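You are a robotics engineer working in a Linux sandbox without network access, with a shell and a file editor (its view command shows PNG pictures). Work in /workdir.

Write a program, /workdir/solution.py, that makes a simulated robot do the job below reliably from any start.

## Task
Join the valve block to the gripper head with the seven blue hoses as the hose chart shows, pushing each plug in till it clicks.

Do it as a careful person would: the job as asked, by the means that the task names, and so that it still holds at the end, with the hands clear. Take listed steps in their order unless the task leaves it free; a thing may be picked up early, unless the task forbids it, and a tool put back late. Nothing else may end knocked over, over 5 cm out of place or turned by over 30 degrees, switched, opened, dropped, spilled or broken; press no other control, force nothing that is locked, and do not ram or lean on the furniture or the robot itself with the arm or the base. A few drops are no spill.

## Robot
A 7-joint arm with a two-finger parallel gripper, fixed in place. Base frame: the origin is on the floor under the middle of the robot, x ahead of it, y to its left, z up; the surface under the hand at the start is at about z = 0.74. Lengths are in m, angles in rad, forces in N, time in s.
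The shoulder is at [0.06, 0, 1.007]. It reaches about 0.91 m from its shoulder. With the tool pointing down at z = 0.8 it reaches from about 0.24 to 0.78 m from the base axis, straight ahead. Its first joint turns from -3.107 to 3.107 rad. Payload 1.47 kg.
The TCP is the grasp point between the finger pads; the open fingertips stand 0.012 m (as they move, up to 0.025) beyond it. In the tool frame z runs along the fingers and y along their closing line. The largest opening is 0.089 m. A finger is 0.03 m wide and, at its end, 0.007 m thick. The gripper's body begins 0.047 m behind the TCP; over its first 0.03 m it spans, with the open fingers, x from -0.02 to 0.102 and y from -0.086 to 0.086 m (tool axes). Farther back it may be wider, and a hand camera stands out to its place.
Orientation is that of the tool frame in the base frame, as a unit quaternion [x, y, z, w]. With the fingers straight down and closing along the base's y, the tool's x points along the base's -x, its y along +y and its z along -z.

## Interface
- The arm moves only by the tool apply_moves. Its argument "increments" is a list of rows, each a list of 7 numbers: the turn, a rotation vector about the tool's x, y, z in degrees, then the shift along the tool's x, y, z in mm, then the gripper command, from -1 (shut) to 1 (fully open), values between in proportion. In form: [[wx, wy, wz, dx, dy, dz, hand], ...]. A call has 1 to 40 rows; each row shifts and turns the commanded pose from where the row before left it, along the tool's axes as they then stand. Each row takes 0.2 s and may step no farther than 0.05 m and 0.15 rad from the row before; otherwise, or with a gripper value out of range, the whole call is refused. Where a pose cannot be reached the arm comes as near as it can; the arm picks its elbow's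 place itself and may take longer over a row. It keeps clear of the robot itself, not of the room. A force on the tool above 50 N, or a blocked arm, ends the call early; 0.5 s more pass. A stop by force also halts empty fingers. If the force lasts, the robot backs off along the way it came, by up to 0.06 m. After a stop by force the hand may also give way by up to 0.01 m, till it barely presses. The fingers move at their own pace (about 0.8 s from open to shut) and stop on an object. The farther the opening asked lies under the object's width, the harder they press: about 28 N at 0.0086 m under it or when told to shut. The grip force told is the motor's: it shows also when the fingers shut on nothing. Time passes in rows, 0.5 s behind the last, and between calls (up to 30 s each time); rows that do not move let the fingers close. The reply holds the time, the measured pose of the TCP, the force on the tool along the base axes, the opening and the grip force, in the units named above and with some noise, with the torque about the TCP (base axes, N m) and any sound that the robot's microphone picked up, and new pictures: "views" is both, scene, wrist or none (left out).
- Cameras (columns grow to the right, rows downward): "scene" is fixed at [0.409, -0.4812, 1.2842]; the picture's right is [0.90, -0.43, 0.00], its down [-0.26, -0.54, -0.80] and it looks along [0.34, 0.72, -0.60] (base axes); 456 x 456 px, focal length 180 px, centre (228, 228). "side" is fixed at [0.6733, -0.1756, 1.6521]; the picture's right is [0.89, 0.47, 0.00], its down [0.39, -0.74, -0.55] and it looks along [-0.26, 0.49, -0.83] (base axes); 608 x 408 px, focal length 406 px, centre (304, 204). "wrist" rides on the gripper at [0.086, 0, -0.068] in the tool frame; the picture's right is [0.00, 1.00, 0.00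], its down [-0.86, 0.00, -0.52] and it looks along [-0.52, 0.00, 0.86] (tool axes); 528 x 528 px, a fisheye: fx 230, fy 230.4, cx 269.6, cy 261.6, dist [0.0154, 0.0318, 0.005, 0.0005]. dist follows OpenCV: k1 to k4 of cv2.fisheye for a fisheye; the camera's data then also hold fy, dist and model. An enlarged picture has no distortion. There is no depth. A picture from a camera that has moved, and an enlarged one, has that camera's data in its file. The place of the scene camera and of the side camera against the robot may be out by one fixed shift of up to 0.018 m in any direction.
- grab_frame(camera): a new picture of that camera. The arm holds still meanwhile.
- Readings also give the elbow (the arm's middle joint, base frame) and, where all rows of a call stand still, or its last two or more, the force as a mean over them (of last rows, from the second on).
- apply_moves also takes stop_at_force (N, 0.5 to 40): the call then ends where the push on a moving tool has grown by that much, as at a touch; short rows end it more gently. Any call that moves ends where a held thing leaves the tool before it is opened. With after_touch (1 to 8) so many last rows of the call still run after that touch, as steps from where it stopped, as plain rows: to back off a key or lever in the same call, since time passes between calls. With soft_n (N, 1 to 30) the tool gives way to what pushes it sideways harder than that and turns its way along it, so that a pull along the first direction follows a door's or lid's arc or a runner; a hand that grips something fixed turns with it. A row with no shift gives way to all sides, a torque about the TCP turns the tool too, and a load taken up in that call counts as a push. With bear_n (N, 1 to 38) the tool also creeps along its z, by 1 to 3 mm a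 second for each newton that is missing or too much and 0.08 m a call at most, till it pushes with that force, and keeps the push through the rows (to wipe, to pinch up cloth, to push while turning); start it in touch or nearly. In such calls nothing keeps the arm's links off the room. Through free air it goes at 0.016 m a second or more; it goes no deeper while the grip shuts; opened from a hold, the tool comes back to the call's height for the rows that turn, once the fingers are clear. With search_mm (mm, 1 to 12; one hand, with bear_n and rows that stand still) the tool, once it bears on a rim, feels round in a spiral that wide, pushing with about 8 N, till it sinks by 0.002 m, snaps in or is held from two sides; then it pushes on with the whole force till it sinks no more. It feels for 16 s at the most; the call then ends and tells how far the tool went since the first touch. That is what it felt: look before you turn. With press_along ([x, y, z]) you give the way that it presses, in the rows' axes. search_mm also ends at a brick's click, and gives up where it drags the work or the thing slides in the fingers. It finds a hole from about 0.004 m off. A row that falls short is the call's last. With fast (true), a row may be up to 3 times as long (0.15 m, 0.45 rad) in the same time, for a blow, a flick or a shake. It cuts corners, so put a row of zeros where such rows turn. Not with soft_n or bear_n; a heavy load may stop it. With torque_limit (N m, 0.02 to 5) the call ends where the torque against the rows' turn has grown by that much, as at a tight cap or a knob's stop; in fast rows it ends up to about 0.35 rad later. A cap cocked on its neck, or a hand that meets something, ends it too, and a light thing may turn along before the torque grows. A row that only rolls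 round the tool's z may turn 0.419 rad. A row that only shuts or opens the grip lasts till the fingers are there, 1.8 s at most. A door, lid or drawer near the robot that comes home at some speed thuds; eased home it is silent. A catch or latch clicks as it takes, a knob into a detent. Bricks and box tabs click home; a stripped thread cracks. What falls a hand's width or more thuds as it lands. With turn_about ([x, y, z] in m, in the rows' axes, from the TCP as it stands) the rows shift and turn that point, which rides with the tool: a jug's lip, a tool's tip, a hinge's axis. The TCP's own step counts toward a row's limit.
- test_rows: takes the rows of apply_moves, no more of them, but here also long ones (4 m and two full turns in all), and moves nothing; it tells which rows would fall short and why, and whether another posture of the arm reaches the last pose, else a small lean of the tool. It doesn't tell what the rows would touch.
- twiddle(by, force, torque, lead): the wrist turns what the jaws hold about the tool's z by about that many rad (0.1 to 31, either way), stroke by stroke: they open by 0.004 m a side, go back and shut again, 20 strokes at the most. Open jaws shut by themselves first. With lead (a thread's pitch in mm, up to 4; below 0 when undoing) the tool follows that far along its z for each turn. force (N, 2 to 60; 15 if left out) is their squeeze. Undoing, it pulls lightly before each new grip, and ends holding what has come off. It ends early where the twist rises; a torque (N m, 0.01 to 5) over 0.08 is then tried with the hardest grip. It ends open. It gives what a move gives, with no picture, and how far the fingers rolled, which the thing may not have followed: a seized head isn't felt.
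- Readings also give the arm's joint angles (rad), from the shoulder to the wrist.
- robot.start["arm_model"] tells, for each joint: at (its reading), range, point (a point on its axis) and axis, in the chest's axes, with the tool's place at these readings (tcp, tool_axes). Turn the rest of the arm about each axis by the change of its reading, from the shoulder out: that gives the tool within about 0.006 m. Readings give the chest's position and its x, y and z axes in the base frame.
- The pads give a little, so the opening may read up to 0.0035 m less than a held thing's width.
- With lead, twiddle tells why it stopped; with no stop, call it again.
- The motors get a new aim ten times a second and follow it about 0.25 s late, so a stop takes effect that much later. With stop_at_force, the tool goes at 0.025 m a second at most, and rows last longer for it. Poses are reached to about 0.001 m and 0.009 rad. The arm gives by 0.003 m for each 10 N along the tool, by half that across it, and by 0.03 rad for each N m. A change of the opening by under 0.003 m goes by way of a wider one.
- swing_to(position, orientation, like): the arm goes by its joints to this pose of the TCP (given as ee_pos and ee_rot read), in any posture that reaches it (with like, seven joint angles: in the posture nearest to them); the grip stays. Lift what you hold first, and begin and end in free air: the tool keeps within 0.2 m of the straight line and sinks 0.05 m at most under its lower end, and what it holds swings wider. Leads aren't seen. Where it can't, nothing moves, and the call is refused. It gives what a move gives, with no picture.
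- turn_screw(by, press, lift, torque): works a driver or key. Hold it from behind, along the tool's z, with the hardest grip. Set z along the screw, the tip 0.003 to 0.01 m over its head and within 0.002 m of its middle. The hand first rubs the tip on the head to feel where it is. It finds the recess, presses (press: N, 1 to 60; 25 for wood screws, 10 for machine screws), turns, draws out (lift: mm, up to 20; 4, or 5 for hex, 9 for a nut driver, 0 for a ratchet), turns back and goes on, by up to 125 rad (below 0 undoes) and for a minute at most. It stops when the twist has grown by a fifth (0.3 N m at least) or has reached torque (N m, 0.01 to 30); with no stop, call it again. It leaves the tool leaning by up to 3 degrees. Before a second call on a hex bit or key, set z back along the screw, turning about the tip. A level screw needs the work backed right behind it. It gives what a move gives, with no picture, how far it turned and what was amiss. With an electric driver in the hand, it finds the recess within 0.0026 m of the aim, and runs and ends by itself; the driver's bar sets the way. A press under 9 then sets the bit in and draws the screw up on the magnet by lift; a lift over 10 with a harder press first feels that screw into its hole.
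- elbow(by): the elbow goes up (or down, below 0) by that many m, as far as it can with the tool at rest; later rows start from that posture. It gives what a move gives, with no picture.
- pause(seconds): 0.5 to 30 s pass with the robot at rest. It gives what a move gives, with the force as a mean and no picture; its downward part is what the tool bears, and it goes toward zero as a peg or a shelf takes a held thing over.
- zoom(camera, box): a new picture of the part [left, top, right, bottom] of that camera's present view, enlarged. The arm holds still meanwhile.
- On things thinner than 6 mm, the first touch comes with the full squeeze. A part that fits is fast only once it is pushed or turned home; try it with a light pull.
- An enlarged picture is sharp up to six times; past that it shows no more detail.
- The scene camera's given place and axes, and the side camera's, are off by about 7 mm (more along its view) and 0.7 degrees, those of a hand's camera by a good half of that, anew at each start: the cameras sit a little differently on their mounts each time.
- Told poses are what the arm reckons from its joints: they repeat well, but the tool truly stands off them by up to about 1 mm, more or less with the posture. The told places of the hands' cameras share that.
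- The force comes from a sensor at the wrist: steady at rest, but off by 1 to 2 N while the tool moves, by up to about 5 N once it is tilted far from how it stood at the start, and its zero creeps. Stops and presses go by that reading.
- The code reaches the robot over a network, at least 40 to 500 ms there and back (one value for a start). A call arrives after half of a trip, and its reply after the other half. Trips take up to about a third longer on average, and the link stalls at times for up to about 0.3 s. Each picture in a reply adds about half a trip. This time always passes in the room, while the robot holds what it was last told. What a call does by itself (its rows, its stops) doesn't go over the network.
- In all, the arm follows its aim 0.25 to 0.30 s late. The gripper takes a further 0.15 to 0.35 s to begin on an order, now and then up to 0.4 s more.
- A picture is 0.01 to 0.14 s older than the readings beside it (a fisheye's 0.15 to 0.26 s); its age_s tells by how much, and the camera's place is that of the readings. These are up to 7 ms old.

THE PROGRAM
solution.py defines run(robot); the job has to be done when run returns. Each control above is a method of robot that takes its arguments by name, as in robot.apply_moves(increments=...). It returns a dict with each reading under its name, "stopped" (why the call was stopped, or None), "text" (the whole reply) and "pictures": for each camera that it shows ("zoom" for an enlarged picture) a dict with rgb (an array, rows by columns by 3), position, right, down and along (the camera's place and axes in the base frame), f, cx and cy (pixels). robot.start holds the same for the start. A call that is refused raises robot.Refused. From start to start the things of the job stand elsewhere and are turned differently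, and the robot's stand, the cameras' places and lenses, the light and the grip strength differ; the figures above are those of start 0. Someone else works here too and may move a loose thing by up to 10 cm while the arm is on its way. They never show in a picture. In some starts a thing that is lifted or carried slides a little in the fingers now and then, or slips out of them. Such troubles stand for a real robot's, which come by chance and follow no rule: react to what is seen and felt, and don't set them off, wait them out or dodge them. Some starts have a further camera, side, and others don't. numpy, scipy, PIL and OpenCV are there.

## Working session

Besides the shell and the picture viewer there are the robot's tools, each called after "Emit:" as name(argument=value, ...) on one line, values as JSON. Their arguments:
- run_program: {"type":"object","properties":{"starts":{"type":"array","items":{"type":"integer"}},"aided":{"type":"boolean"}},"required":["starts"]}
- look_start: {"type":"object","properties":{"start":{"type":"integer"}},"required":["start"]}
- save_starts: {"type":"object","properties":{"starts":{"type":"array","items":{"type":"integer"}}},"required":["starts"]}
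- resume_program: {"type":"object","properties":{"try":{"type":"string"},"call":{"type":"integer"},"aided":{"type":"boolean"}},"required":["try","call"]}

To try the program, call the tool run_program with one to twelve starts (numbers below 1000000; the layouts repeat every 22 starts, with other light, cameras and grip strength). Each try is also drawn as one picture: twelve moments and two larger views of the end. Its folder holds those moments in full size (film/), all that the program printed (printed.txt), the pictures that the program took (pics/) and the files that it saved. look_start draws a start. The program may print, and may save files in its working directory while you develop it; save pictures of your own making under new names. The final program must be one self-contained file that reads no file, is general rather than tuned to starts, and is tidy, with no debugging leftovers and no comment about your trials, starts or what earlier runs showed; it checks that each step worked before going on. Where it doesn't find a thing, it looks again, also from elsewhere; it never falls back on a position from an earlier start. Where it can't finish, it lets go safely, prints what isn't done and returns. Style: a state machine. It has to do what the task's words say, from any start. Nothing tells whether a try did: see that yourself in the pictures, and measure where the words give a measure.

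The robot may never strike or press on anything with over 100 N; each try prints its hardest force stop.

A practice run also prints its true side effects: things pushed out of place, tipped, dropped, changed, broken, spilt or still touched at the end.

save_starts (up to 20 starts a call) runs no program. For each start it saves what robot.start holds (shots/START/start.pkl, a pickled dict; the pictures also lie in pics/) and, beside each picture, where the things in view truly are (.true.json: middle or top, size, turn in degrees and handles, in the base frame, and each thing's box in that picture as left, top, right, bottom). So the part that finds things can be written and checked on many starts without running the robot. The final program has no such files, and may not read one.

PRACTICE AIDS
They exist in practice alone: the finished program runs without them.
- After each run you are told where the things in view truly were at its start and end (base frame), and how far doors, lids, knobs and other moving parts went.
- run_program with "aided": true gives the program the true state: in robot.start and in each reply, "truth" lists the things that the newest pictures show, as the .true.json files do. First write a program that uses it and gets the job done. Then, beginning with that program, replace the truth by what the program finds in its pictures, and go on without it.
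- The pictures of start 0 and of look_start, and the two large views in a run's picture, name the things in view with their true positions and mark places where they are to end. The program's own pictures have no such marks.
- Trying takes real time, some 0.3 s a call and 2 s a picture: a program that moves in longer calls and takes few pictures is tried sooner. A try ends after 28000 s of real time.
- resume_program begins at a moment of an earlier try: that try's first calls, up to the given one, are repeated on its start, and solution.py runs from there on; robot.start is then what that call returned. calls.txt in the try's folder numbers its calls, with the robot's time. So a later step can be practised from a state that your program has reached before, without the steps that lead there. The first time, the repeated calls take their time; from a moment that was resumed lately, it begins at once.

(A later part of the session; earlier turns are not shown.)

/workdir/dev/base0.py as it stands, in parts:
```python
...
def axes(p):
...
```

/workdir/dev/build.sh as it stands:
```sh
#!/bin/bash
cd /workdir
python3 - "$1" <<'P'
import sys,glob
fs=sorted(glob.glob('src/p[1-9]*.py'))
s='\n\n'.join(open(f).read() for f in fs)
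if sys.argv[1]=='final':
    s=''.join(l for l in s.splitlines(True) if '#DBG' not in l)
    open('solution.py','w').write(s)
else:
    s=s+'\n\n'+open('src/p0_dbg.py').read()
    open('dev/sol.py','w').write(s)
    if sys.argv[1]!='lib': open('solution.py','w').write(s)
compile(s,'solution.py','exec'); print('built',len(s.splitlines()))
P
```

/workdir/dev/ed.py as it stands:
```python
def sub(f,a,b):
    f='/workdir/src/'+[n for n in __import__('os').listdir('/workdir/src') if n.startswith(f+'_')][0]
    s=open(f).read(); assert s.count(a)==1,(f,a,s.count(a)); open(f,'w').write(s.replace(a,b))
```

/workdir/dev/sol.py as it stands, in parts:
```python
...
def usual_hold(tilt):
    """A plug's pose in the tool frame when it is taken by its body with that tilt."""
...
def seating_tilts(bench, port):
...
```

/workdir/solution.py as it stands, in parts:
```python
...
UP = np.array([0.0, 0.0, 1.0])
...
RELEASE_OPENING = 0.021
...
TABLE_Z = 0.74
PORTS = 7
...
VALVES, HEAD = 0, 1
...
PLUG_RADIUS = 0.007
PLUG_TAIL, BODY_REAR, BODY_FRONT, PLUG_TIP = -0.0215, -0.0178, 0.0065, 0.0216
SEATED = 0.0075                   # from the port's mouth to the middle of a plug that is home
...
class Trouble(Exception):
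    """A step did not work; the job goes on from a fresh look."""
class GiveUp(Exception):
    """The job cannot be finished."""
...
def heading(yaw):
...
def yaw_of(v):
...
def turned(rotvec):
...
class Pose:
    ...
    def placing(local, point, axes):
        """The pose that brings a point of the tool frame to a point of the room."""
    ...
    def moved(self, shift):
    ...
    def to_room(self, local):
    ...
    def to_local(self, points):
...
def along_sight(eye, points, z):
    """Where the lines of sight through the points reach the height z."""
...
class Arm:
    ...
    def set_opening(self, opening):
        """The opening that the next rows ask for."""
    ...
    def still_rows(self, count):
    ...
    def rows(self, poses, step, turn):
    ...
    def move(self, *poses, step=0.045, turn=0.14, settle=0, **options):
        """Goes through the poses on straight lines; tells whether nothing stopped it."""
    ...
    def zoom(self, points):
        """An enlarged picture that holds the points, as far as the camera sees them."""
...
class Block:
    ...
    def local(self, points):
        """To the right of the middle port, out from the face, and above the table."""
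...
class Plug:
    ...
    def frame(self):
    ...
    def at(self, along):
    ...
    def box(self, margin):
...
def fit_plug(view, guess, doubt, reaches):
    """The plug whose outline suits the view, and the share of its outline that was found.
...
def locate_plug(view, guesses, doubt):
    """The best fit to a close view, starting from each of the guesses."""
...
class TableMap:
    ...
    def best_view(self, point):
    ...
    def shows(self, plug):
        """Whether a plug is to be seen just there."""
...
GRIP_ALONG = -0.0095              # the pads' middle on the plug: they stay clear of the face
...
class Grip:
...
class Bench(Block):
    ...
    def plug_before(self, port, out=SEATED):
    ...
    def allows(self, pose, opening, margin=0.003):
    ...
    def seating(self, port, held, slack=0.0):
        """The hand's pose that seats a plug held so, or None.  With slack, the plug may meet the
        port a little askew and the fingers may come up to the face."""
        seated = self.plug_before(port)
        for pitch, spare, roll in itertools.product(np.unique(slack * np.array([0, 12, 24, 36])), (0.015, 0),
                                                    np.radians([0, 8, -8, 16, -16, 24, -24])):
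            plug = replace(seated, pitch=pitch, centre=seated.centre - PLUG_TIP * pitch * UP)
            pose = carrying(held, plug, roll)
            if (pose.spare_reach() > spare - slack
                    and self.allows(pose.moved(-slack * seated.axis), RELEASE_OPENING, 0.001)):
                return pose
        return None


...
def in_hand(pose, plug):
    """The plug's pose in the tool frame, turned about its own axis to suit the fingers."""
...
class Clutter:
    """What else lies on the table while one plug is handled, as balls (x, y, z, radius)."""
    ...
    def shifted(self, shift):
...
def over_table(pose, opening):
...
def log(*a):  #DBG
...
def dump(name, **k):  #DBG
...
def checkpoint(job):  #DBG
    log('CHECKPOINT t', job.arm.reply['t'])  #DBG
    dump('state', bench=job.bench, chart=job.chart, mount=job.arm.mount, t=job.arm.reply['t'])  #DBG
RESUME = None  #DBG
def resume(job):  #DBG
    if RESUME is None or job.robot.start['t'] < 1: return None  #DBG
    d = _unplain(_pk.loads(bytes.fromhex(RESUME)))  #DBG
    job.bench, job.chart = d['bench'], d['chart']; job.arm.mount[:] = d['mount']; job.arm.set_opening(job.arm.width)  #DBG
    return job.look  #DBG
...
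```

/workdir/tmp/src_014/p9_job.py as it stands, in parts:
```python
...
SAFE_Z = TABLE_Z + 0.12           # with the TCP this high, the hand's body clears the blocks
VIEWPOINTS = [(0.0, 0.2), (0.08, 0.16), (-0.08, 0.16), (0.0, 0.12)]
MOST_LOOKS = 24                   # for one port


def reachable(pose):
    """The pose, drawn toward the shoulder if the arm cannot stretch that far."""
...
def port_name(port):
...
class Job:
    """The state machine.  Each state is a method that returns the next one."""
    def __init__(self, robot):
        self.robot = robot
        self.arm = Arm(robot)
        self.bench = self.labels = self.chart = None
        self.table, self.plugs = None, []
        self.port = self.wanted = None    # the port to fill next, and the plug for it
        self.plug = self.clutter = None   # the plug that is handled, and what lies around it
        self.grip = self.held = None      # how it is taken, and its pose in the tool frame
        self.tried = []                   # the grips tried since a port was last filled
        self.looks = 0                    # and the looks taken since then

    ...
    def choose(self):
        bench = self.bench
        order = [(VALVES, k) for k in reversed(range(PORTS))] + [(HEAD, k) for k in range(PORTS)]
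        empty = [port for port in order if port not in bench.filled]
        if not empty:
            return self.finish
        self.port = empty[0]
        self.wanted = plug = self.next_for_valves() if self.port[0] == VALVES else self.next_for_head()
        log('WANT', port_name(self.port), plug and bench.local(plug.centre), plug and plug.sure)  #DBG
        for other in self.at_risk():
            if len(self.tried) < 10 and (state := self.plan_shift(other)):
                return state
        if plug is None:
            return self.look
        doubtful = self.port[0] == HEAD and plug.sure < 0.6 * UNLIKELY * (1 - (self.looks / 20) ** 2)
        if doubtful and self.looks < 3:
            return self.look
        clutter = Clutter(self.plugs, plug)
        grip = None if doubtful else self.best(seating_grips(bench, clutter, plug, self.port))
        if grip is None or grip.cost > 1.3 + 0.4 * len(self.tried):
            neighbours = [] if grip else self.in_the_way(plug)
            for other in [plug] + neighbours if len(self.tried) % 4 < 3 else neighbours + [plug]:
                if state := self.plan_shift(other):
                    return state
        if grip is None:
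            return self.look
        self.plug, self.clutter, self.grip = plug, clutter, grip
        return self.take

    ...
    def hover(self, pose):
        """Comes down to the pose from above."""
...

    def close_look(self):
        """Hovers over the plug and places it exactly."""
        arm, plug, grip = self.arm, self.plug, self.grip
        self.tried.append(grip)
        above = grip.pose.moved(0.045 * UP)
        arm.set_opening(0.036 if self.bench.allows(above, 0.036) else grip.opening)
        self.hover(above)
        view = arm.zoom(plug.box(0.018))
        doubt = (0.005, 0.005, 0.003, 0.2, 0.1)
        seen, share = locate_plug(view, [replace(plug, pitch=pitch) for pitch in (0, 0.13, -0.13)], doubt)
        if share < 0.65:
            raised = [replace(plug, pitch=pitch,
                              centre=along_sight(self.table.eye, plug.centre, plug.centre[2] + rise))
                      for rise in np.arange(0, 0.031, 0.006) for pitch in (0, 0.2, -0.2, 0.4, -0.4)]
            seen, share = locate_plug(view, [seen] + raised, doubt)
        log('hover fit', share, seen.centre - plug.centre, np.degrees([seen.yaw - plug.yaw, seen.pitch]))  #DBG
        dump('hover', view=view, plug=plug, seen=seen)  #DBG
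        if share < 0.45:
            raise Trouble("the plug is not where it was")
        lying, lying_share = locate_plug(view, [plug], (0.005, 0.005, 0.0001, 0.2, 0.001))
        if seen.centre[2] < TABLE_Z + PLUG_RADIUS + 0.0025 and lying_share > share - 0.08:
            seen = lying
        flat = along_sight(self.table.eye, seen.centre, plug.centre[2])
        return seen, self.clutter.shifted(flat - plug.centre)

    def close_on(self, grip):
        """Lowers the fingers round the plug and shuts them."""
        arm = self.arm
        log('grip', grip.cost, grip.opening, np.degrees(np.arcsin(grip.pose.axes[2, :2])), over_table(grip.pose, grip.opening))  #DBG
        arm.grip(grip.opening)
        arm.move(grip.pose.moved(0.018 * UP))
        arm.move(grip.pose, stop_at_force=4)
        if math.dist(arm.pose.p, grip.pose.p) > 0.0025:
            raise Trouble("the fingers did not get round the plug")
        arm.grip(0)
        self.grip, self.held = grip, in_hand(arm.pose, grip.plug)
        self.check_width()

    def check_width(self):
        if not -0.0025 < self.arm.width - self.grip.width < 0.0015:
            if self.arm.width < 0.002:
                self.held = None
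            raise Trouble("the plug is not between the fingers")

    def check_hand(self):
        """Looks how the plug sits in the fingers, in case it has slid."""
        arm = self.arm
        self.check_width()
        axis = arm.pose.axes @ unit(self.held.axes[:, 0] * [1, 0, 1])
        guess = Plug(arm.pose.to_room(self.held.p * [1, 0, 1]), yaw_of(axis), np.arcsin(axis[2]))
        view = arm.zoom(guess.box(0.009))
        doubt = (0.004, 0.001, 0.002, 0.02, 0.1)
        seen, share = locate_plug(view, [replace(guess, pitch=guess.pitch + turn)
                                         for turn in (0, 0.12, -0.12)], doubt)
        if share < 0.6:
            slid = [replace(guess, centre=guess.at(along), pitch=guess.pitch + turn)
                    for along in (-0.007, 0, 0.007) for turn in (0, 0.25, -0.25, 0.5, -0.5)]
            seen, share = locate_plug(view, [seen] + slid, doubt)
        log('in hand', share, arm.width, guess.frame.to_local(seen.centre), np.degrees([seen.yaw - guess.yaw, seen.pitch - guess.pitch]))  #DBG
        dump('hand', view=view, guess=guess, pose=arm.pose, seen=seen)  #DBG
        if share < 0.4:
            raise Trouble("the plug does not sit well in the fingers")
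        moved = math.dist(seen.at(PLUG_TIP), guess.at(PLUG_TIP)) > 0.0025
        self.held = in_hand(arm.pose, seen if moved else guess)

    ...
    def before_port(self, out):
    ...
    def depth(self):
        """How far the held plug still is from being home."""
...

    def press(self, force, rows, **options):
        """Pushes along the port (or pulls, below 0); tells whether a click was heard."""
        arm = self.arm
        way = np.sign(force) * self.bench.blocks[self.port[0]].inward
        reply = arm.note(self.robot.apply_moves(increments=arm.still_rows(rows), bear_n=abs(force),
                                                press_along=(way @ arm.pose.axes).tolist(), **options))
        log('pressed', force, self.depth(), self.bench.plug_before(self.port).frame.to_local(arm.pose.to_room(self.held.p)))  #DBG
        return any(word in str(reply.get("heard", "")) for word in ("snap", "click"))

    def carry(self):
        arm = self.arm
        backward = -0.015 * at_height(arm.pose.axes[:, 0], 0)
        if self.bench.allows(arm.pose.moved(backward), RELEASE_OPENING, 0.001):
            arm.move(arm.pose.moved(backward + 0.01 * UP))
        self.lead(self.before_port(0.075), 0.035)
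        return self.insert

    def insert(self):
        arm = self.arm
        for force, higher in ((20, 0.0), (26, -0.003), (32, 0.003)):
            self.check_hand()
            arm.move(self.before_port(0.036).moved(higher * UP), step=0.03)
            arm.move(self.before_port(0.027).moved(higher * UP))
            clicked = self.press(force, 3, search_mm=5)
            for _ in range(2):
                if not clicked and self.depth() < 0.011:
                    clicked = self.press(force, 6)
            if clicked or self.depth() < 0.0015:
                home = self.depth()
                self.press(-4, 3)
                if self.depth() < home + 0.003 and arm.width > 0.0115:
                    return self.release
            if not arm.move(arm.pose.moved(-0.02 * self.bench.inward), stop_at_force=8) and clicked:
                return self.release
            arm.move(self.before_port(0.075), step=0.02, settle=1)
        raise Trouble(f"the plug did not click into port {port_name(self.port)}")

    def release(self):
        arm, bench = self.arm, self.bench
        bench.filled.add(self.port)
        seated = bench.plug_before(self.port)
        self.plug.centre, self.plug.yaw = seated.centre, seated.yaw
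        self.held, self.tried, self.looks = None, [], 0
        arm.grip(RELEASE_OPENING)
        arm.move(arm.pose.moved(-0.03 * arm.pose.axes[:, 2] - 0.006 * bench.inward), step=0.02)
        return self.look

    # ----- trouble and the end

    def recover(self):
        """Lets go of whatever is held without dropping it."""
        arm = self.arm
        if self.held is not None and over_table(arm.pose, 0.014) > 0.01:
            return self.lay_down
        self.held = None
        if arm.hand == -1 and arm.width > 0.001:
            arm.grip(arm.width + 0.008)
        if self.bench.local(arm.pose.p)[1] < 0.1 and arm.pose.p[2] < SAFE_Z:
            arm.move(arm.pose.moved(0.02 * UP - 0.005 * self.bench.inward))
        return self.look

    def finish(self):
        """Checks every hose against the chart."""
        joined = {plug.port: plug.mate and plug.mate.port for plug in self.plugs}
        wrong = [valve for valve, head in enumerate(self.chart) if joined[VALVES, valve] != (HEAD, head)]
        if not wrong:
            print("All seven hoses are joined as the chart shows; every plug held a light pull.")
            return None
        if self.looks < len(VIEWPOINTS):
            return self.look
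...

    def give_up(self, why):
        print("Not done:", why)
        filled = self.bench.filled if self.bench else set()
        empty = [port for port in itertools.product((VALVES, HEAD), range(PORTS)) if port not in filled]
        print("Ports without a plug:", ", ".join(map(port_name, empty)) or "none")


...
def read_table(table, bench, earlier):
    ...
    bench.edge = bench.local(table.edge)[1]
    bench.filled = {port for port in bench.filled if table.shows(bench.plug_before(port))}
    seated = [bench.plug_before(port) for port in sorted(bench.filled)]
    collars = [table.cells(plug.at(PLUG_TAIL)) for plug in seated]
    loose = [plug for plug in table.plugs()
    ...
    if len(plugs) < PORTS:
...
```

```bash
cd /workdir/dev && python3 - <<'E'
from ed import sub
sub('p6','pose.moved(-slack * seated.axis), RELEASE_OPENING, 0.001)','pose.moved((0.0025 - slack) * seated.axis), RELEASE_OPENING, 0.001)')
s=open('/workdir/src/p9_job.py').read()
def between(a,b): 
    i=s.index(a); return s[i:s.index(b,i)]
sub('p9',between('    def close_look(self):','    def close_on(self'),'''    def close_look(self):
        """Hovers over the plug and places it exactly; from two sides, unless it lies flat."""
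        arm, plug, grip = self.arm, self.plug, self.grip
        self.tried.append(grip)
        above = grip.pose.moved(0.045 * UP)
        opening = 0.036 if self.bench.allows(above, 0.036) else grip.opening
        arm.set_opening(opening)
        self.hover(above)
        views = [arm.zoom(plug.box(0.018))]
        doubt = (0.005, 0.005, 0.003, 0.2, 0.1)
        seen, share = locate_plug(views, [replace(plug, pitch=pitch) for pitch in (0, 0.13, -0.13)], doubt)
        if share < 0.65:
            raised = [replace(plug, pitch=pitch,
                              centre=along_sight(self.table.eye, plug.centre, plug.centre[2] + rise))
                      for rise in np.arange(0, 0.031, 0.006) for pitch in (0, 0.2, -0.2, 0.4, -0.4)]
            seen, share = locate_plug(views, [seen] + raised, doubt)
        log('hover fit', share, seen.centre - plug.centre, np.degrees([seen.yaw - plug.yaw, seen.pitch]))  #DBG
        if share < 0.45:
            dump('hover', views=views, plug=plug, seen=seen)  #DBG
            raise Trouble("the plug is not where it was")
        lying, lying_share = locate_plug(views, [plug], (0.005, 0.005, 0.0001, 0.2, 0.001))
        if seen.centre[2] < TABLE_Z + PLUG_RADIUS + 0.0015 and lying_share > share - 0.06:
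            seen = lying
        else:
            beside = [above.moved(aside * seen.frame.axes[:, 1] - back * heading(seen.yaw) + 0.015 * UP)
                      for back in (0, 0.04) for aside in (0.055, -0.055)]
            beside = [pose for pose in beside if self.bench.allows(pose, opening, 0.008)]
            if beside:
                arm.move(max(beside, key=lambda pose: self.bench.local(pose.p)[1]), settle=2)
                views.append(arm.zoom(seen.box(0.018)))
                arm.move(above)
                guesses = [replace(seen, pitch=seen.pitch + turn,
                                   centre=along_sight(views[0].pose.p, seen.centre, seen.centre[2] + rise))
                           for rise in (0, -0.004, 0.004) for turn in (0, 0.12, -0.12)]
                seen, share = locate_plug(views, [lying] + guesses, doubt)
                log('two views', share, seen.centre - plug.centre, np.degrees([seen.yaw - plug.yaw, seen.pitch]), lying_share)  #DBG
        dump('hover', views=views, plug=plug, seen=seen)  #DBG
        flat = along_sight(self.table.eye, seen.centre, plug.centre[2])
        return seen, self.clutter.shifted(flat - plug.centre)

''')
sub('p9','''        view = arm.zoom(guess.box(0.009))
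        doubt = (0.004, 0.001, 0.002, 0.02, 0.1)
        seen, share = locate_plug(view, [replace(guess, pitch=guess.pitch + turn)
                                         for turn''','''        views = [arm.zoom(guess.box(0.009))]
        doubt = (0.004, 0.001, 0.002, 0.02, 0.1)
        seen, share = locate_plug(views, [replace(guess, pitch=guess.pitch + turn)
                                          for turn''')
sub('p9','locate_plug(view, [seen] + slid, doubt)','locate_plug(views, [seen] + slid, doubt)')
sub('p9',"dump('hand', view=view,","dump('hand', view=views[0],")
sub('p9',between('    def check_width(self):','    def check_hand'),'''    def check_width(self):
        if not -0.0025 < self.arm.width - self.grip.width < 0.0015:
            raise Trouble("the plug is not between the fingers")

''')
sub('p9',between('    def press(self, force, rows','    def carry(self'),'')
sub('p9',between('    def insert(self):','    # ----- trouble and the end'),'''    def insert(self):
        arm = self.arm
        for force in (16, 20, 24):
            self.check_hand()
            arm.move(self.before_port(0.036), step=0.03)
            arm.move(self.before_port(0.027))
            arm.clicked = False
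            if self.push_home(force):
                return self.release
            self.draw_out()
        raise Trouble(f"the plug did not click into port {port_name(self.port)}")

    def push_home(self, force):
        """Pushes the plug in: feeling for the bore if it meets the rim, and rocking it if it jams.
        Tells whether it clicked and then held a light pull."""
        arm, inward = self.arm, self.bench.blocks[self.port[0]].inward
        arm.press(force * inward, arm.still_rows(6))
        self.dbg('plain')  #DBG
        if self.depth() > ON_RIM:
            arm.move(self.before_port(0.032))
            arm.press(force * inward, arm.still_rows(3), search_mm=6)
            self.dbg('search')  #DBG
            if self.depth() > ON_RIM:
                return False
            arm.press(force * inward, arm.still_rows(6))
            self.dbg('after')  #DBG
        for angle in (0.0, 0.08, 0.16):
            if not arm.clicked:
                nipple = self.held.to_room([BODY_FRONT + 0.007, 0, 0])
                rocked = Pose.placing(nipple, arm.pose.to_room(nipple),
                                      turned(angle * np.cross(inward, UP)) @ arm.pose.axes)
                arm.press(force * inward, arm.rows([rocked, arm.pose], 0.01, 0.02) + arm.still_rows(3))
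                self.dbg('rock%.2f' % angle)  #DBG
        arm.press(2 * inward, arm.still_rows(3))
        self.dbg('ease')  #DBG
        if not arm.clicked:
            return False
        home = self.depth()
        arm.press(-3 * inward, arm.still_rows(3))
        self.dbg('pull')  #DBG
        return self.depth() < home + 0.002

    def dbg(self, what):  #DBG
        f = self.bench.plug_before(self.port).frame  #DBG
        log('pressed', what, self.arm.clicked, 1000 * f.to_local(self.arm.pose.to_room(self.held.p)), 'F', self.arm.force @ f.axes)  #DBG
    def draw_out(self):
        arm = self.arm
        arm.move(arm.pose.moved((self.depth() - 0.025) * self.bench.inward), step=0.005)
        self.check_width()
        arm.move(self.before_port(0.075), step=0.02, settle=1)

    def take_in_port(self):
        """Takes hold of a plug that was left in its port untried, and pushes it home."""
        arm, bench = self.arm, self.bench
        bench.filled.remove(self.port)
        seen, _ = fit_plug([self.table.best_view(self.plug.centre)], self.plug,
                           (0.005, 0.001, 0.0001, 0.02, 0.001), (0.005, 0.003, 0.0015, 0.001))
        held = usual_hold(min(seating_tilts(bench, self.port)))
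        pose = bench.seating(self.port, held)
        pose = pose.moved(min(0.0, (seen.centre - pose.to_room(held.p)) @ bench.inward) * bench.inward)
        arm.set_opening(RELEASE_OPENING)
        self.hover(pose.moved(-0.03 * pose.axes[:, 2] - 0.006 * bench.inward))
        self.close_on(Grip(pose, RELEASE_OPENING, 0.0, replace(self.plug, centre=pose.to_room(held.p)),
                           2 * PLUG_RADIUS))
        if self.push_home(18):
            return self.release
        self.draw_out()
        self.plug.port = None
        return self.insert

    def release(self):
        arm, bench = self.arm, self.bench
        self.fast.add(self.port)
        seated = bench.plug_before(self.port)
        self.plug.centre, self.plug.yaw = seated.centre, seated.yaw
        self.held, self.tried, self.looks = None, [], 0
        arm.grip(RELEASE_OPENING)
        arm.move(arm.pose.moved(-0.03 * arm.pose.axes[:, 2] - 0.006 * bench.inward), step=0.02)
        return self.look

''')
sub('p9',between('    def recover(self):','    def finish(self'),'''    def recover(self):
        """Lets go of whatever is held without dropping it."""
        arm = self.arm
        if self.chart is None:
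            raise GiveUp("the blocks and the chart could not be studied")
        if arm.hand == -1 and arm.width > 0.0015:
            height = over_table(arm.pose, 0.014)
            if self.held is not None and height > (0.01 if arm.width > 0.0115 else 0.055):
                return self.lay_down
            if height > 0.055:
                arm.move(arm.pose.moved((0.02 - height) * UP), stop_at_force=4)
            arm.grip(arm.width + 0.008)
        self.held = None
        if self.bench.local(arm.pose.p)[1] < 0.1 and arm.pose.p[2] < SAFE_Z:
            arm.move(arm.pose.moved(0.02 * UP - 0.005 * self.bench.inward))
        return self.look

''')
sub('p9','''        print("Not done:", why)
        filled = self.bench.filled if self.bench else set()
        empty = [port for port in itertools.product((VALVES, HEAD), range(PORTS)) if port not in filled]
        print("Ports without a plug:", ", ".join(map(port_name, empty)) or "none")
''','''        print("Not done:", why)
        print("Ports without a fast plug:",
              ", ".join(port_name(port) for port in ORDER if port not in self.fast) or "none")
        self.rise()
''')
sub('p9','''        order = [(VALVES, k) for k in reversed(range(PORTS))] + [(HEAD, k) for k in range(PORTS)]
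        empty = [port for port in order if port not in bench.filled]
        if not empty:
            return self.finish
        self.port = empty[0]
''','''        self.fast &= bench.filled
        self.port = next((port for port in ORDER if port not in self.fast), None)
        if self.port is None:
            return self.finish
        if self.port in bench.filled:
            self.wanted = self.plug = next(plug for plug in self.plugs if plug.port == self.port)
            self.clutter = Clutter(self.plugs, self.plug)
            return self.take_in_port
''')
sub('p9','''MOST_LOOKS = 24                   # for one port
''','''MOST_LOOKS = 24                   # for one port
ON_RIM = 0.0105                   # a plug farther from home than this has not entered the bore
ORDER = [(VALVES, k) for k in reversed(range(PORTS))] + [(HEAD, k) for k in range(PORTS)]
''')
sub('p9','''        self.table, self.plugs = None, []
''','''        self.table, self.plugs = None, []
        self.fast = set()                 # the ports whose plugs clicked and held a pull
''')
sub('p9','''    bench.filled = {port for port in bench.filled if table.shows(bench.plug_before(port))}
    seated = [bench.plug_before(port) for port in sorted(bench.filled)]
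''','''    in_ports = {port: plug for port in ORDER for proud in (0.008, 0.0)
                if table.shows(plug := bench.plug_before(port, SEATED + proud))}
    bench.filled, seated = set(in_ports), list(in_ports.values())
''')
sub('p0',"job.bench, job.chart = d['bench'], d['chart'];","job.bench, job.chart = d['bench'], d['chart']; job.fast = set(d['fast']);")
sub('p0',"chart=job.chart, mount","chart=job.chart, fast=list(job.fast), mount")
E
cd /workdir
cat > dev/stress.py <<'E'

_rng = np.random.default_rng(int(_tm.time() * 1000) % 100000)
_check = Job.check_hand
_cnt = [0]
def _check_hand(self):
    _check(self)
    if getattr(self, '_spoilt', None) != self.port:
        self._spoilt = self.port
        arm = self.arm
        axis = arm.pose.axes @ self.held.axes[:, 0]
        p = Plug(arm.pose.to_room(self.held.p), yaw_of(axis), np.arcsin(axis[2]))
        dp, dy, dz = _rng.choice([-8, -5, 0, 5, 8]), _rng.choice([-3.5, 0, 0, 0, 3.5]), _rng.choice([-4, -2, 0, 0, 2, 4])
        if self.port in ((1, 0), (1, 6)): dp = -abs(dp)
        q = replace(p, pitch=p.pitch + np.radians(dp))
        q.centre = p.at(PLUG_TIP) - PLUG_TIP * q.axis + dy / 1000 * p.frame.axes[:, 1] + dz / 1000 * UP
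        self.held = in_hand(arm.pose, q)
        log('pressed SPOIL', port_name(self.port), 'true pitch', -dp, 'y', -dy, 'z', -dz)
Job.check_hand = _check_hand
_push = Job.push_home
def _push_home(self, force):
    if self.port in ((0, 4), (1, 0), (1, 3)) and self.port not in self.__dict__.setdefault('_left', []):
        self._left.append(self.port)
        arm = self.arm
        arm.press(7 * self.bench.inward, arm.still_rows(6)); self.dbg('LEAVE')
        arm.grip(0.021); self.held = None
        raise Trouble('left on purpose')
    return _push(self, force)
Job.push_home = _push_home
E
dev/build.sh dev && cat dev/stress.py >> solution.py && python3 -m pyflakes solution.py | head; sed -n '/def lay_down/,/return self.look/p' src/p9_job.py | grep -n "grip.pose"
```

```text
built 2061
9:        goal = carrying(held, place) if place else self.grip.pose
python3.13: No module named pyflakes
```

Emit:
run_program(starts=[15,16,17,24])

```text
start 15: the program ran to its end; ended at 2242 s after 1551 calls; force stops 1, the hardest at 51 N; side effects: none; picture: runs/016_start15/film.png
truly, at the start (base frame, m): blue air hose middle [0.396, 0.219, 0.743]; hose plug middle [0.187, 0.395, 0.747], turned 51.0 degrees; hose plug middle [0.604, 0.041, 0.747], turned -130.0 degrees; blue air hose middle [0.311, 0.275, 0.743]; hose plug middle [0.128, 0.478, 0.747], turned 42.0 degrees; hose plug middle [0.492, 0.07, 0.747], turned -138.0 degrees; blue air hose middle [0.416, 0.288, 0.743]; hose plug middle [0.208, 0.467, 0.747], turned 49.0 degrees; hose plug middle [0.622, 0.109, 0.747], turned -131.0 degrees; blue air hose middle [0.274, 0.449, 0.744]; hose plug middle [0.079, 0.638, 0.747], turned 50.0 degrees; hose plug middle [0.471, 0.262, 0.747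], turned -129.0 degrees; blue air hose middle [0.345, 0.394, 0.743]; hose plug middle [0.131, 0.564, 0.747], turned 49.0 degrees; hose plug middle [0.546, 0.211, 0.747], turned -130.0 degrees; blue air hose middle [0.354, 0.494, 0.743]
truly, at the end (base frame, m): blue air hose middle [0.482, 0.321, 0.763]; hose plug middle [0.426, 0.518, 0.788], turned -45.0 degrees; hose plug middle [0.695, 0.25, 0.787], turned -45.0 degrees; blue air hose middle [0.46, 0.331, 0.765]; hose plug middle [0.453, 0.488, 0.788], turned -45.0 degrees; hose plug middle [0.639, 0.306, 0.788], turned -45.0 degrees; blue air hose middle [0.439, 0.35, 0.764]; hose plug middle [0.398, 0.547, 0.788], turned -45.0 degrees; hose plug middle [0.611, 0.335, 0.788], turned -45.0 degrees; blue air hose middle [0.375, 0.445, 0.779]; hose plug middle [0.314, 0.631, 0.788], turned -45.0 degrees; hose plug middle [0.526, 0.42, 0.788], turned -45.0 degrees; blue air hose middle [0.452, 0.364, 0.77]; hose plug middle [0.37, 0.575, 0.788], turned -44.0 degrees; hose plug middle [0.667, 0.278, 0.788], turned -46.0 degrees; blue air hose middle [0.375, 0.455, 0.761]
Chart: 1-C, 2-A, 3-B, 4-F, 5-D, 6-G, 7-E
Trying anew: the plug did not click into port 6
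Trying anew: left on purpose
Trying anew: left on purpose
Trying anew: the fingers met something
Trying anew: the fingers met something
Trying anew: the fingers met something
Trying anew: the fingers met something
Trying anew: the fingers met something
Trying anew: the arm was stopped on its way
Trying anew: left on purpose
Trying anew: the fingers did not get round the plug
Trying anew: the fingers did not get round the plug
Trying anew: the fingers did not get round the plug
Trying anew: the fingers did not get round the plug
Trying anew: the plug is not between the fingers
Not done: these valves' hoses do not seem to run as the chart shows: 2
Ports without a fast plug: none

start 16: the program ran to its end; ended at 1538 s after 984 calls; force stops 0; side effects: none; picture: runs/016_start16/film.png
truly, at the start (base frame, m): blue air hose middle [0.349, 0.166, 0.743]; hose plug middle [0.161, 0.364, 0.747], turned 43.0 degrees; hose plug middle [0.536, -0.034, 0.747], turned -137.0 degrees; blue air hose middle [0.312, 0.238, 0.743]; hose plug middle [0.119, 0.432, 0.747], turned 45.0 degrees; hose plug middle [0.504, 0.043, 0.747], turned -135.0 degrees; blue air hose middle [0.472, 0.156, 0.743]; hose plug middle [0.264, 0.334, 0.747], turned 49.0 degrees; hose plug middle [0.678, -0.024, 0.747], turned -131.0 degrees; blue air hose middle [0.427, 0.321, 0.743]; hose plug middle [0.279, 0.549, 0.747], turned 43.0 degrees; hose plug middle [0.57, 0.088, 0.747], turned -147.0 degrees; blue air hose middle [0.541, 0.266, 0.744]; hose plug middle [0.374, 0.479, 0.747], turned 47.0 degrees; hose plug middle [0.694, 0.039, 0.747], turned -143.0 degrees; blue air hose middle [0.452, 0.389, 0.745]
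truly, at the end (base frame, m): blue air hose middle [0.474, 0.242, 0.763]; hose plug middle [0.433, 0.44, 0.788], turned -45.0 degrees; hose plug middle [0.646, 0.229, 0.788], turned -45.0 degrees; blue air hose middle [0.519, 0.208, 0.766]; hose plug middle [0.462, 0.412, 0.788], turned -45.0 degrees; hose plug middle [0.731, 0.143, 0.788], turned -45.0 degrees; blue air hose middle [0.498, 0.198, 0.758]; hose plug middle [0.49, 0.384, 0.788], turned -45.0 degrees; hose plug middle [0.674, 0.2, 0.788], turned -45.0 degrees; blue air hose middle [0.408, 0.342, 0.762]; hose plug middle [0.321, 0.554, 0.788], turned -45.0 degrees; hose plug middle [0.617, 0.257, 0.788], turned -45.0 degrees; blue air hose middle [0.495, 0.261, 0.76]; hose plug middle [0.406, 0.469, 0.788], turned -45.0 degrees; hose plug middle [0.702, 0.172, 0.788], turned -44.0 degrees; blue air hose middle [0.394, 0.337, 0.759]
Chart: 1-C, 2-A, 3-B, 4-F, 5-D, 6-G, 7-E
Trying anew: left on purpose
Trying anew: the fingers met something
Trying anew: the fingers met something
Trying anew: the fingers met something
Trying anew: left on purpose
Trying anew: the plug did not click into port A
Trying anew: left on purpose
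Trying anew: the plug cannot be pushed home as it is held
All seven hoses are joined as the chart shows; every plug held a light pull.

start 17: the program ran to its end; ended at 1777 s after 1166 calls; force stops 0; side effects: none; picture: runs/016_start17/film.png
truly, at the start (base frame, m): blue air hose middle [0.367, 0.206, 0.743]; hose plug middle [0.17, 0.396, 0.747], turned 46.0 degrees; hose plug middle [0.562, 0.014, 0.747], turned -134.0 degrees; blue air hose middle [0.331, 0.297, 0.743]; hose plug middle [0.135, 0.488, 0.747], turned 46.0 degrees; hose plug middle [0.525, 0.105, 0.747], turned -134.0 degrees; blue air hose middle [0.431, 0.246, 0.744]; hose plug middle [0.234, 0.436, 0.747], turned 46.0 degrees; hose plug middle [0.629, 0.059, 0.747], turned -140.0 degrees; blue air hose middle [0.407, 0.389, 0.744]; hose plug middle [0.244, 0.608, 0.747], turned 36.0 degrees; hose plug middle [0.567, 0.167, 0.747], turned -141.0 degrees; blue air hose middle [0.581, 0.29, 0.743]; hose plug middle [0.413, 0.506, 0.747], turned 38.0 degrees; hose plug middle [0.749, 0.074, 0.747], turned -142.0 degrees; blue air hose middle [0.404, 0.332, 0.744]
truly, at the end (base frame, m): blue air hose middle [0.562, 0.225, 0.768]; hose plug middle [0.525, 0.418, 0.788], turned -45.0 degrees; hose plug middle [0.71, 0.236, 0.788], turned -41.0 degrees; blue air hose middle [0.526, 0.292, 0.775]; hose plug middle [0.44, 0.503, 0.788], turned -45.0 degrees; hose plug middle [0.738, 0.207, 0.788], turned -45.0 degrees; blue air hose middle [0.432, 0.34, 0.762]; hose plug middle [0.413, 0.533, 0.788], turned -45.0 degrees; hose plug middle [0.624, 0.32, 0.788], turned -45.0 degrees; blue air hose middle [0.442, 0.38, 0.767]; hose plug middle [0.355, 0.588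, 0.788], turned -45.0 degrees; hose plug middle [0.653, 0.292, 0.788], turned -46.0 degrees; blue air hose middle [0.508, 0.273, 0.759]; hose plug middle [0.469, 0.476, 0.788], turned -45.0 degrees; hose plug middle [0.681, 0.264, 0.788], turned 136.0 degrees; blue air hose middle [0.406, 0.368, 0.76]
Chart: 1-C, 2-A, 3-B, 4-F, 5-D, 6-G, 7-E
Trying anew: left on purpose
Trying anew: the plug cannot be pushed home as it is held
Trying anew: left on purpose
Trying anew: the fingers met something
Trying anew: the fingers met something
Trying anew: the fingers met something
Trying anew: left on purpose
Trying anew: the plug cannot be pushed home as it is held
Trying anew: the plug cannot be pushed home as it is held
All seven hoses are joined as the chart shows; every plug held a light pull.

start 24: the program ran to its end; ended at 2094 s after 1615 calls; force stops 1, the hardest at 50 N; side effects: none; picture: runs/016_start24/film.png
truly, at the start (base frame, m): blue air hose middle [0.247, -0.263, 0.743]; hose plug middle [0.436, -0.065, 0.747], turned -44.0 degrees; hose plug middle [0.053, -0.456, 0.747], turned 135.0 degrees; blue air hose middle [0.347, -0.19, 0.743]; hose plug middle [0.518, 0.023, 0.747], turned -38.0 degrees; hose plug middle [0.177, -0.404, 0.747], turned 144.0 degrees; blue air hose middle [0.293, -0.319, 0.743]; hose plug middle [0.478, -0.117, 0.747], turned -43.0 degrees; hose plug middle [0.106, -0.519, 0.747], turned 137.0 degrees; blue air hose middle [0.386, -0.273, 0.743]; hose plug middle [0.569, -0.07, 0.747], turned -42.0 degrees; hose plug middle [0.201, -0.475, 0.747], turned 138.0 degrees; blue air hose middle [0.348, -0.355, 0.743]; hose plug middle [0.539, -0.159, 0.747], turned -44.0 degrees; hose plug middle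 [0.158, -0.552, 0.747], turned 136.0 degrees; blue air hose middle [0.501, -0.302, 0.744]
truly, at the end (base frame, m): blue air hose middle [0.363, -0.386, 0.773]; hose plug middle [0.575, -0.299, 0.788], turned -135.0 degrees; hose plug middle [0.278, -0.596, 0.788], turned -135.0 degrees; blue air hose middle [0.438, -0.263, 0.761]; hose plug middle [0.632, -0.242, 0.788], turned -135.0 degrees; hose plug middle [0.42, -0.455, 0.788], turned -136.0 degrees; blue air hose middle [0.306, -0.392, 0.759]; hose plug middle [0.491, -0.384, 0.788], turned -135.0 degrees; hose plug middle [0.307, -0.568, 0.788], turned -135.0 degrees; blue air hose middle [0.405, -0.303, 0.759]; hose plug middle [0.603, -0.271, 0.788], turned -135.0 degrees; hose plug middle [0.391, -0.483, 0.788], turned -135.0 degrees; blue air hose middle [0.306, -0.372, 0.755]; hose plug middle [0.519, -0.356, 0.788], turned -135.0 degrees; hose plug middle [0.146, -0.562, 0.747], turned 171.0 degrees; blue air hose middle [0.45, -0.311, 0.768]
Chart: 1-C, 2-A, 3-B, 4-F, 5-D, 6-G, 7-E
Trying anew: the plug cannot be pushed home as it is held
Trying anew: left on purpose
Trying anew: the plug cannot be pushed home as it is held
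Trying anew: left on purpose
Trying anew: the fingers met something
Trying anew: the arm was stopped on its way
Trying anew: the fingers did not get round the plug
Trying anew: left on purpose
Not done: no try helped any more
Ports without a fast plug: G
```

```bash
cd /workdir && cat > dev/pr.py <<'E'
import sys,re,glob
for f in sorted(glob.glob('/workdir/runs/%s/log.txt'%sys.argv[1])):
    print('\n==',f[14:-8],end='')
    for l in open(f):
        if 'pressed SPOIL' in l: print('\n'+l.split('SPOIL')[1].strip().replace('true pitch','p').replace('-0.0','0'),end=': ')
        elif ' pressed ' in l:
            w=l.split(); v=re.search(r'\[([^]]*)\]',l)[1].split()
            if w[2]!='ease' and (w[2]!='pull' or 1): print('%s%s%.0f'%(w[2].replace('rock0.','r').replace('plain','| P').replace('search','S').replace('after','a').replace('pull','u'),'*' if w[3]=='True' else ':',float(v[0])),end=' ')
        elif 'TROUBLE' in l: print('T(%s)'%l.split('TROUBLE')[1].strip()[4:22],end=' ')
        elif 'take_in_port' in l: print('TIP',end=' ')
E
python3 dev/pr.py '016*'
```

```text
== 016_start15
7 p 5 y 3.5000 z -2: | P:-13 S:-6 a:-5 r00:-5 r08:-4 r16:-4 | P:-15 S*-2 a*-1 u*-2 
6 p 8 y 0000 z -2: | P:-10 r00:-9 r08:-7 r16:-6 | P:-8 r00:-7 r08:-6 r16:-5 | P:-5 r00:-5 r08:-3 r16:-1 T(plug did not click) | P*-1 u*-1 
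5 p -8 y 3.5000 z 0: LEAVE:-10 T( on purpose) | P:-4 r00*0 u*0 
4 p -8 y 0000 z 0: | P:-6 r00:-6 r08:-4 r16*1 u*1 
3 p -8 y 3.5000 z 4: | P:-6 r00:-6 r08:-5 r16*-0 u*-0 
2 p 8 y 3.5000 z 0: | P:-6 r00:-5 r08:-5 r16:-5 | P:-4 r00:-4 r08:-4 r16:-2 | P*1 u*1 
1 p 5 y -3.5000 z 2: | P:-13 S:-4 a:-3 r00:-1 r08*1 u*1 
A p 5 y 0000 z -2: LEAVE:-13 T( on purpose) T(fingers met someth) T(fingers met someth) T(fingers met someth) T(fingers met someth) T(fingers met someth) T(arm was stopped on) | P:-3 r00:-3 r08:-0 r16*3 u*3 
B p -5 y -3.5000 z -2: | P:-14 S:-5 a:-5 r00:-5 r08*1 u*1 
C p -5 y 0000 z -2: | P:-5 r00:-4 r08*1 u*1 
D p -8 y 0000 z 4: LEAVE:-14 T( on purpose) | P:-2 r00*0 u*0 T(fingers did not ge) T(fingers did not ge) T(fingers did not ge) T(fingers did not ge) 
E p 8 y 0000 z 0: | P:-7 r00:-7 r08:-7 r16:-7 | P:-9 r00:-7 r08:-6 r16:-6 | P:-2 r00:4 r08:4 r16:4 T(plug is not betwee) | P:-4 r00*0 u*-0 
F p 0 y -3.5000 z -2: | P:-6 r00:-4 r08*-0 u*-0 
G p 5 y 0000 z -4: | P:-14 S:-3 a:-2 r00:-1 r08*1 u*1 
== 016_start16
7 p 0 y 3.5000 z 2: | P:-13 S*1 a*1 u*1 
6 p -8 y 0000 z 0: | P:-6 r00:-6 r08*1 u*1 
5 p -8 y 3.5000 z 2: LEAVE:-14 T( on purpose) T(fingers met someth) T(fingers met someth) T(fingers met someth) | P:-4 r00:-4 r08:-3 r16*1 u*1 
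4 p 0 y 0000 z 4: | P:-3 r00*1 u*1 
3 p 0 y 0000 z 0: | P:-1 r00*1 u*1 
2 p 0 y 0000 z 0: | P:-1 r00*1 u*1 
1 p 0 y 0000 z 0: | P:-1 r00*1 u*1 
A p 8 y 0000 z 4: LEAVE:-10 T( on purpose) TIP | P:-7 r00:-7 r08:-6 r16:-6 | P:-6 r00:-6 r08:-6 r16:-5 | P:-5 r00:-4 r08:-4 r16:-2 | P:-5 r00:-5 r08:-4 r16:-2 T(plug did not click) | P:-3 r00:-3 r08*2 u*2 
B p 8 y 3.5000 z 0: | P:-13 S:-3 a*1 u*1 
C p -8 y 0000 z 0: | P:-5 r00:-5 r08:-3 r16*2 u*1 
D p 8 y 3.5000 z -4: LEAVE:-14 T( on purpose) | P:-0 r00*2 u*1 
E p -5 y 0000 z -4: | P:-13 S*2 a*2 u*2 
F p 0 y 0000 z -4: | P:-13 S*2 a*2 u*2 
G p 8 y 0000 z 4: | P:-5 r00:-5 r08:-4 r16:-3 | P:-4 r00:-3 r08:-2 r16:3 T(plug cannot be pus) | P:-3 r00:-3 r08*1 u*1 
== 016_start17
7 p 5 y 3.5000 z 2: | P:-6 r00:-4 r08:-3 r16*2 u*2 
6 p -5 y 0000 z -2: | P:-5 r00:1 r08*3 u*3 
5 p 0 y 3.5000 z 0: LEAVE:-12 T( on purpose) | P:-3 r00*1 u*1 
4 p 8 y 0000 z 0: | P:-5 r00:-5 r08:-4 r16:-3 | P:-2 r00:-1 r08*3 u*3 
3 p 8 y 3.5000 z -4: | P:-13 S:-4 a:-4 r00:-4 r08:-3 r16:-1 | P:-5 r00:-4 r08:-2 r16:0 T(plug cannot be pus) | P:-2 r00*2 u*2 
2 p -5 y 0000 z 0: | P:-4 r00:-3 r08*2 u*2 
1 p -8 y 0000 z -4: | P:-11 S*2 a*2 u*2 
A p 5 y 0000 z 2: LEAVE:-12 T( on purpose) T(fingers met someth) T(fingers met someth) T(fingers met someth) | P:-4 r00:-3 r08:-1 r16*5 u*5 
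B p -5 y 0000 z 4: | P:-6 r00:-6 r08:-1 r16*2 u*2 
C p -5 y 0000 z 2: | P:-5 r00:-5 r08*1 u*1 
D p -5 y 3.5000 z 0: LEAVE:-13 T( on purpose) | P:-2 r00*1 u*1 
E p 0 y 0000 z -4: | P:-13 S*3 a*3 u*3 
F p 8 y 0000 z 0: | P:-8 r00:-5 r08:-4 r16:-3 | P:-2 r00:-2 r08:-0 r16:5 T(plug cannot be pus) | P:-3 r00*1 u*1 
G p 8 y 3.5000 z 0: | P:-12 S:-11 T(plug cannot be pus) | P:-4 r00:-1 r08*1 u*1 
== 016_start24
7 p 5 y 3.5000 z -4: | P:-12 S:-4 a:-4 r00:-4 r08:-4 r16:-3 | P:-10 r00:-10 r08:-9 r16:-9 T(plug cannot be pus) | P:-2 r00*2 u*2 
6 p -8 y 0000 z 0: | P:-5 r00:-4 r08*2 u*2 
5 p 0 y 0000 z 0: LEAVE:-8 T( on purpose) TIP | P:5 r00:5 r08:5 r16:5 T(plug cannot be pus) | P:-0 r00*2 u*2 
4 p 0 y 3.5000 z 4: | P:-13 S*1 a*1 u*1 
3 p 8 y -3.5000 z 4: | P:-12 S:-5 a:-4 r00:-4 r08:-4 r16:-3 | P*-1 u*-1 
2 p -8 y -3.5000 z 2: | P:-6 r00:-6 r08:-4 r16*1 u*1 
1 p -8 y -3.5000 z -4: | P:-13 S:-4 a:-3 r00:-3 r08*2 u*2 
A p 5 y 3.5000 z 0: LEAVE:-13 T( on purpose) T(fingers met someth) | P:-5 r00:-4 r08*0 u*-0 
B p 0 y 0000 z 4: | P:-6 r00*-0 u*-0 
C p 5 y 3.5000 z -4: | P:-13 S:-5 a:-4 r00:-4 r08:-4 r16:-4 | P:-11 S:-2 a:-0 r00:-0 r08*4 u*4 T(arm was stopped on) T(fingers did not ge) 
D p 8 y 3.5000 z 2: LEAVE:-13 T( on purpose) | P:-4 r00*-0 u*-0 
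E p -5 y 3.5000 z -2: | P:-12 S:-3 a:-2 r00*2 u*2 
F p -8 y 0000 z 4: | P:-7 r00:-7 r08:-4 r16*-0 u*-0 
```

```bash
cd /workdir && for r in 15 24; do n=$(grep -n "arm was stopped" runs/016_start$r/log.txt | head -1 | cut -d: -f1); sed -n "$((n-26)),$((n+8))p" runs/016_start$r/log.txt | grep -v "HOSE [0-9] [A-G]" | cut -c1-175; echo ======; done
```

```text
 1884 CHECKPOINT t 1049.0000
 1884 DUMP d082_state.pkl
 1894 DUMP d083_over.pkl
 1895 plugs 7 7 [(0.98, 0.79), (0.91, 0.77)]
 1896   HOSE 7 (0.235 0.271  -93) len 0.512 cost 0.4 sure 12.8 alone 5.7
 1896   HOSE 6 (0.257 0.212  -84) len 0.515 cost 0.6 sure 12.8 alone 5.7
 1896   HOSE 5 (0.271 0.164  -83) len 0.511 cost 0.2 sure 13.0 alone 5.9
 1896   HOSE 4 (0.234 0.138  -90) len 0.512 cost 0.3 sure 17.3 alone 11.4
 1896   HOSE 3 (0.261 0.064  -76) len 0.510 cost 0.7 sure 14.1 alone 8.1
 1896   HOSE 2 (-0.054 0.076  -13) len 0.521 cost 1.9 sure 7.2 alone 7.2
 1896   HOSE 1 (0.151 0.074  -64) len 0.513 cost 0.4 sure 21.7 alone 15.7
 1896 STATE choose
 1896 WANT A [-0.0538  0.0756  0.007 ] 7.1897
 1896 STATE take
 1899    . 1057.1000 [0.3895 0.4353 0.8699] F [-0.6 -0.4  0.4] w 0.0365 [ 0.8  0.2  0.2  2.1 -0.3  0.5  0.6]   
 1900    . 1058.8000 [0.3888 0.435  0.8149] F [-0.29 -0.62  0.07] w 0.0365 [ 0.9  0.3  0.1  2.2 -0.3  0.4  0.6]   
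 1903 hover fit 0.5788 [-0.0005 -0.0002 -0.0022] [ 0.2654 -2.7709]
 1903 DUMP d084_hover.pkl
 1903 grip 4.4836 0.0260 [19.939  0.   ] 0.0013
 1906    . 1062.3000 [0.3889 0.435  0.8151] F [-0.4  -0.9   0.38] w 0.0265 [ 0.9  0.3  0.1  2.2 -0.3  0.4  0.6]   
 1907    . 1063.3000 [0.4061 0.4463 0.7883] F [-1.  -0.8  1.6] w 0.0265 [ 0.9  0.4 -0.   2.1 -0.4  0.3  0.7]   
 1908    . 1064.8000 [0.4058 0.4464 0.7693] F [-0.8 -1.2  0.8] w 0.0265 [ 1.   0.5 -0.1  2.1 -0.4  0.2  0.8]   
 1911    . 1066.2000 [0.4057 0.4462 0.7691] F [-0.81 -1.12  0.75] w 0.0140 [ 0.9  0.5 -0.   2.1 -0.4  0.2  0.7]   
 1911 STATE lay_down
 1912 lay down [-0.2938  0.19    0.007 ] 83.3368 0.0101
 1930    . 1070.6000 [0.3479 0.4651 0.7988] F [11.5 -2.6  0.4] w 0.0140 [ 0.4  0.4  0.5  2.2 -0.4  0.2 -0.3]   stopped in row 12: the force on the tool passed its limit at 51 
 1930 TROUBLE the arm was stopped on its way
 1930 STATE recover
 1941    . 1073.3000 [0.3528 0.4643 0.7989] F [ 1.74 -1.48  0.02] w 0.0219 [ 0.4  0.4  0.5  2.2 -0.4  0.2 -0.3]   
 1945    . 1074.4000 [0.3438 0.4616 0.8158] F [ 7.5 -1.9  0.3] w 0.0227 [ 0.4  0.4  0.6  2.2 -0.3  0.3 -0.3]   
 1945 STATE look
 1953    . 1076.1000 [0.3369 0.4648 0.8702] F [-0.3 -1.   0.1] w 0.0216 [ 0.3  0.3  0.8  2.2 -0.2  0.4 -0.4]   stopped in row 2: the held thing left the tool; the commanded po
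 1954    . 1077.0000 [0.3394 0.4648 0.8745] F [ 2.3 -0.8  4.7] w 0.0216 [ 0.2  0.3  0.8  2.2 -0.2  0.4 -0.4]   stopped in row 1: the held thing left the tool; the commanded po
 1954 travel fell short [0.3082 0.272  1.1621] 0.1964
 1955    . 1079.1000 [0.308  0.2719 1.1625] F [-0.5 -0.5  1. ] w 0.0216 [ 0.8 -0.6  0.   2.1  0.   1.4  0. ]   
======
 2058 DUMP d109_state.pkl
 2065 DUMP d110_over.pkl
 2066 plugs 10 4 [(0.98, 0.75), (0.96, 0.78)]
 2067   HOSE 7 (0.331 0.180  -82) len 0.507 cost 0.2 sure 16.3 alone 10.3
 2067   HOSE 6 (0.315 0.124  -92) len 0.506 cost 0.1 sure 18.8 alone 12.8
 2067   HOSE 5 (0.337 0.019  -82) len 0.504 cost 0.5 sure 19.0 alone 13.0
 2067   HOSE 4 (0.159 0.263  -68) len 0.509 cost 0.0 sure 26.7 alone 20.7
 2067 STATE choose
 2067 WANT D [0.3373 0.0185 0.007 ] 19.0199
 2071 shift [0.3373 0.0185 0.007 ] [('shift_by_plug', np.float64(0.94)), ('shift_by_hose', np.float64(6.91)), ('rake', np.float64(1.85))]
 2071 STATE shift_by_plug
 2073    . 1159.4000 [ 0.1921 -0.6674  0.8732] F [ 1.   0.8 -0.7] w 0.0355 [-1.   0.9 -0.7  1.2  0.6  1.2 -2.6]   
 2074    . 1160.9000 [ 0.1884 -0.6662  0.8115] F [ 0.08  0.66 -1.38] w 0.0355 [-1.   0.9 -0.7  1.3  0.7  1.1 -2.7]   
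 2075 hover fit 0.9255 [ 0.0006 -0.0013  0.0009] [ 0.3049 -1.5166]
 2075 DUMP d111_hover.pkl
 2076 grip 0.9443 0.0180 [0.2728 7.    ] 0.0013
 2077    . 1163.1000 [ 0.1887 -0.6665  0.8116] F [ 0.13  0.8  -1.36] w 0.0178 [-1.   0.9 -0.7  1.3  0.7  1.1 -2.7]   
 2077    . 1164.2000 [ 0.1902 -0.6682  0.7864] F [ 0.2  0.8 -1.1] w 0.0178 [-1.   1.  -0.6  1.3  0.7  1.  -2.7]   
 2078    . 1165.6000 [ 0.1896 -0.6677  0.7683] F [-0.1  0.9 -1.1] w 0.0178 [-1.   1.  -0.6  1.3  0.7  1.  -2.7]   
 2078    . 1166.9000 [ 0.1896 -0.6676  0.7682] F [ 0.08  0.95 -1.23] w 0.0059 [-1.   1.  -0.6  1.3  0.7  1.  -2.7]   
 2078 STATE lay_down
 2079 lay down [0.2973 0.08   0.007 ] -92.6554 0.0243
 2081    . 1168.6000 [ 0.2061 -0.6427  0.8224] F [ 0.1 -1.3 -1.4] w 0.0059 [-0.9  0.9 -0.7  1.4  0.7  1.  -2.6]   stopped in row 5: the force on the tool passed its limit at 5
 2081 TROUBLE the arm was stopped on its way
 2081 STATE recover
 2082    . 1169.6000 [ 0.2054 -0.6423  0.8221] F [-0.4  0.5 -0.9] w 0.0059 [-0.9  0.9 -0.7  1.4  0.7  1.  -2.6]   stopped in row 1: the force on the tool changed by as much as
 2083    . 1171.2000 [ 0.2055 -0.6423  0.822 ] F [ 0.02  0.61 -1.08] w 0.0141 [-0.9  0.9 -0.7  1.4  0.7  1.  -2.6]   
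 2084    . 1172.2000 [ 0.2025 -0.6384  0.8414] F [ 0.5  0.7 -1.2] w 0.0141 [-0.9  0.8 -0.7  1.4  0.6  1.  -2.6]   
 2084 STATE look
 2085    . 1173.3000 [ 0.2025 -0.6386  0.871 ] F [ 0.1  1.1 -1.4] w 0.0141 [-0.9  0.8 -0.7  1.4  0.6  1.1 -2.6]   
 2086    . 1176.8000 [ 0.2433 -0.3192  1.1611] F [ 0.   1.3 -1.6] w 0.0141 [-0.5 -0.6 -0.4  2.1 -0.2  1.4 -0. ]   
 2087    . 1178.3000 [ 0.2439 -0.3203  1.1619] F [ 0.   0.8 -1.7] w 0.0141 [-1.  -0.5 -0.   2.1  0.1  1.4 -0.3]   
======
```

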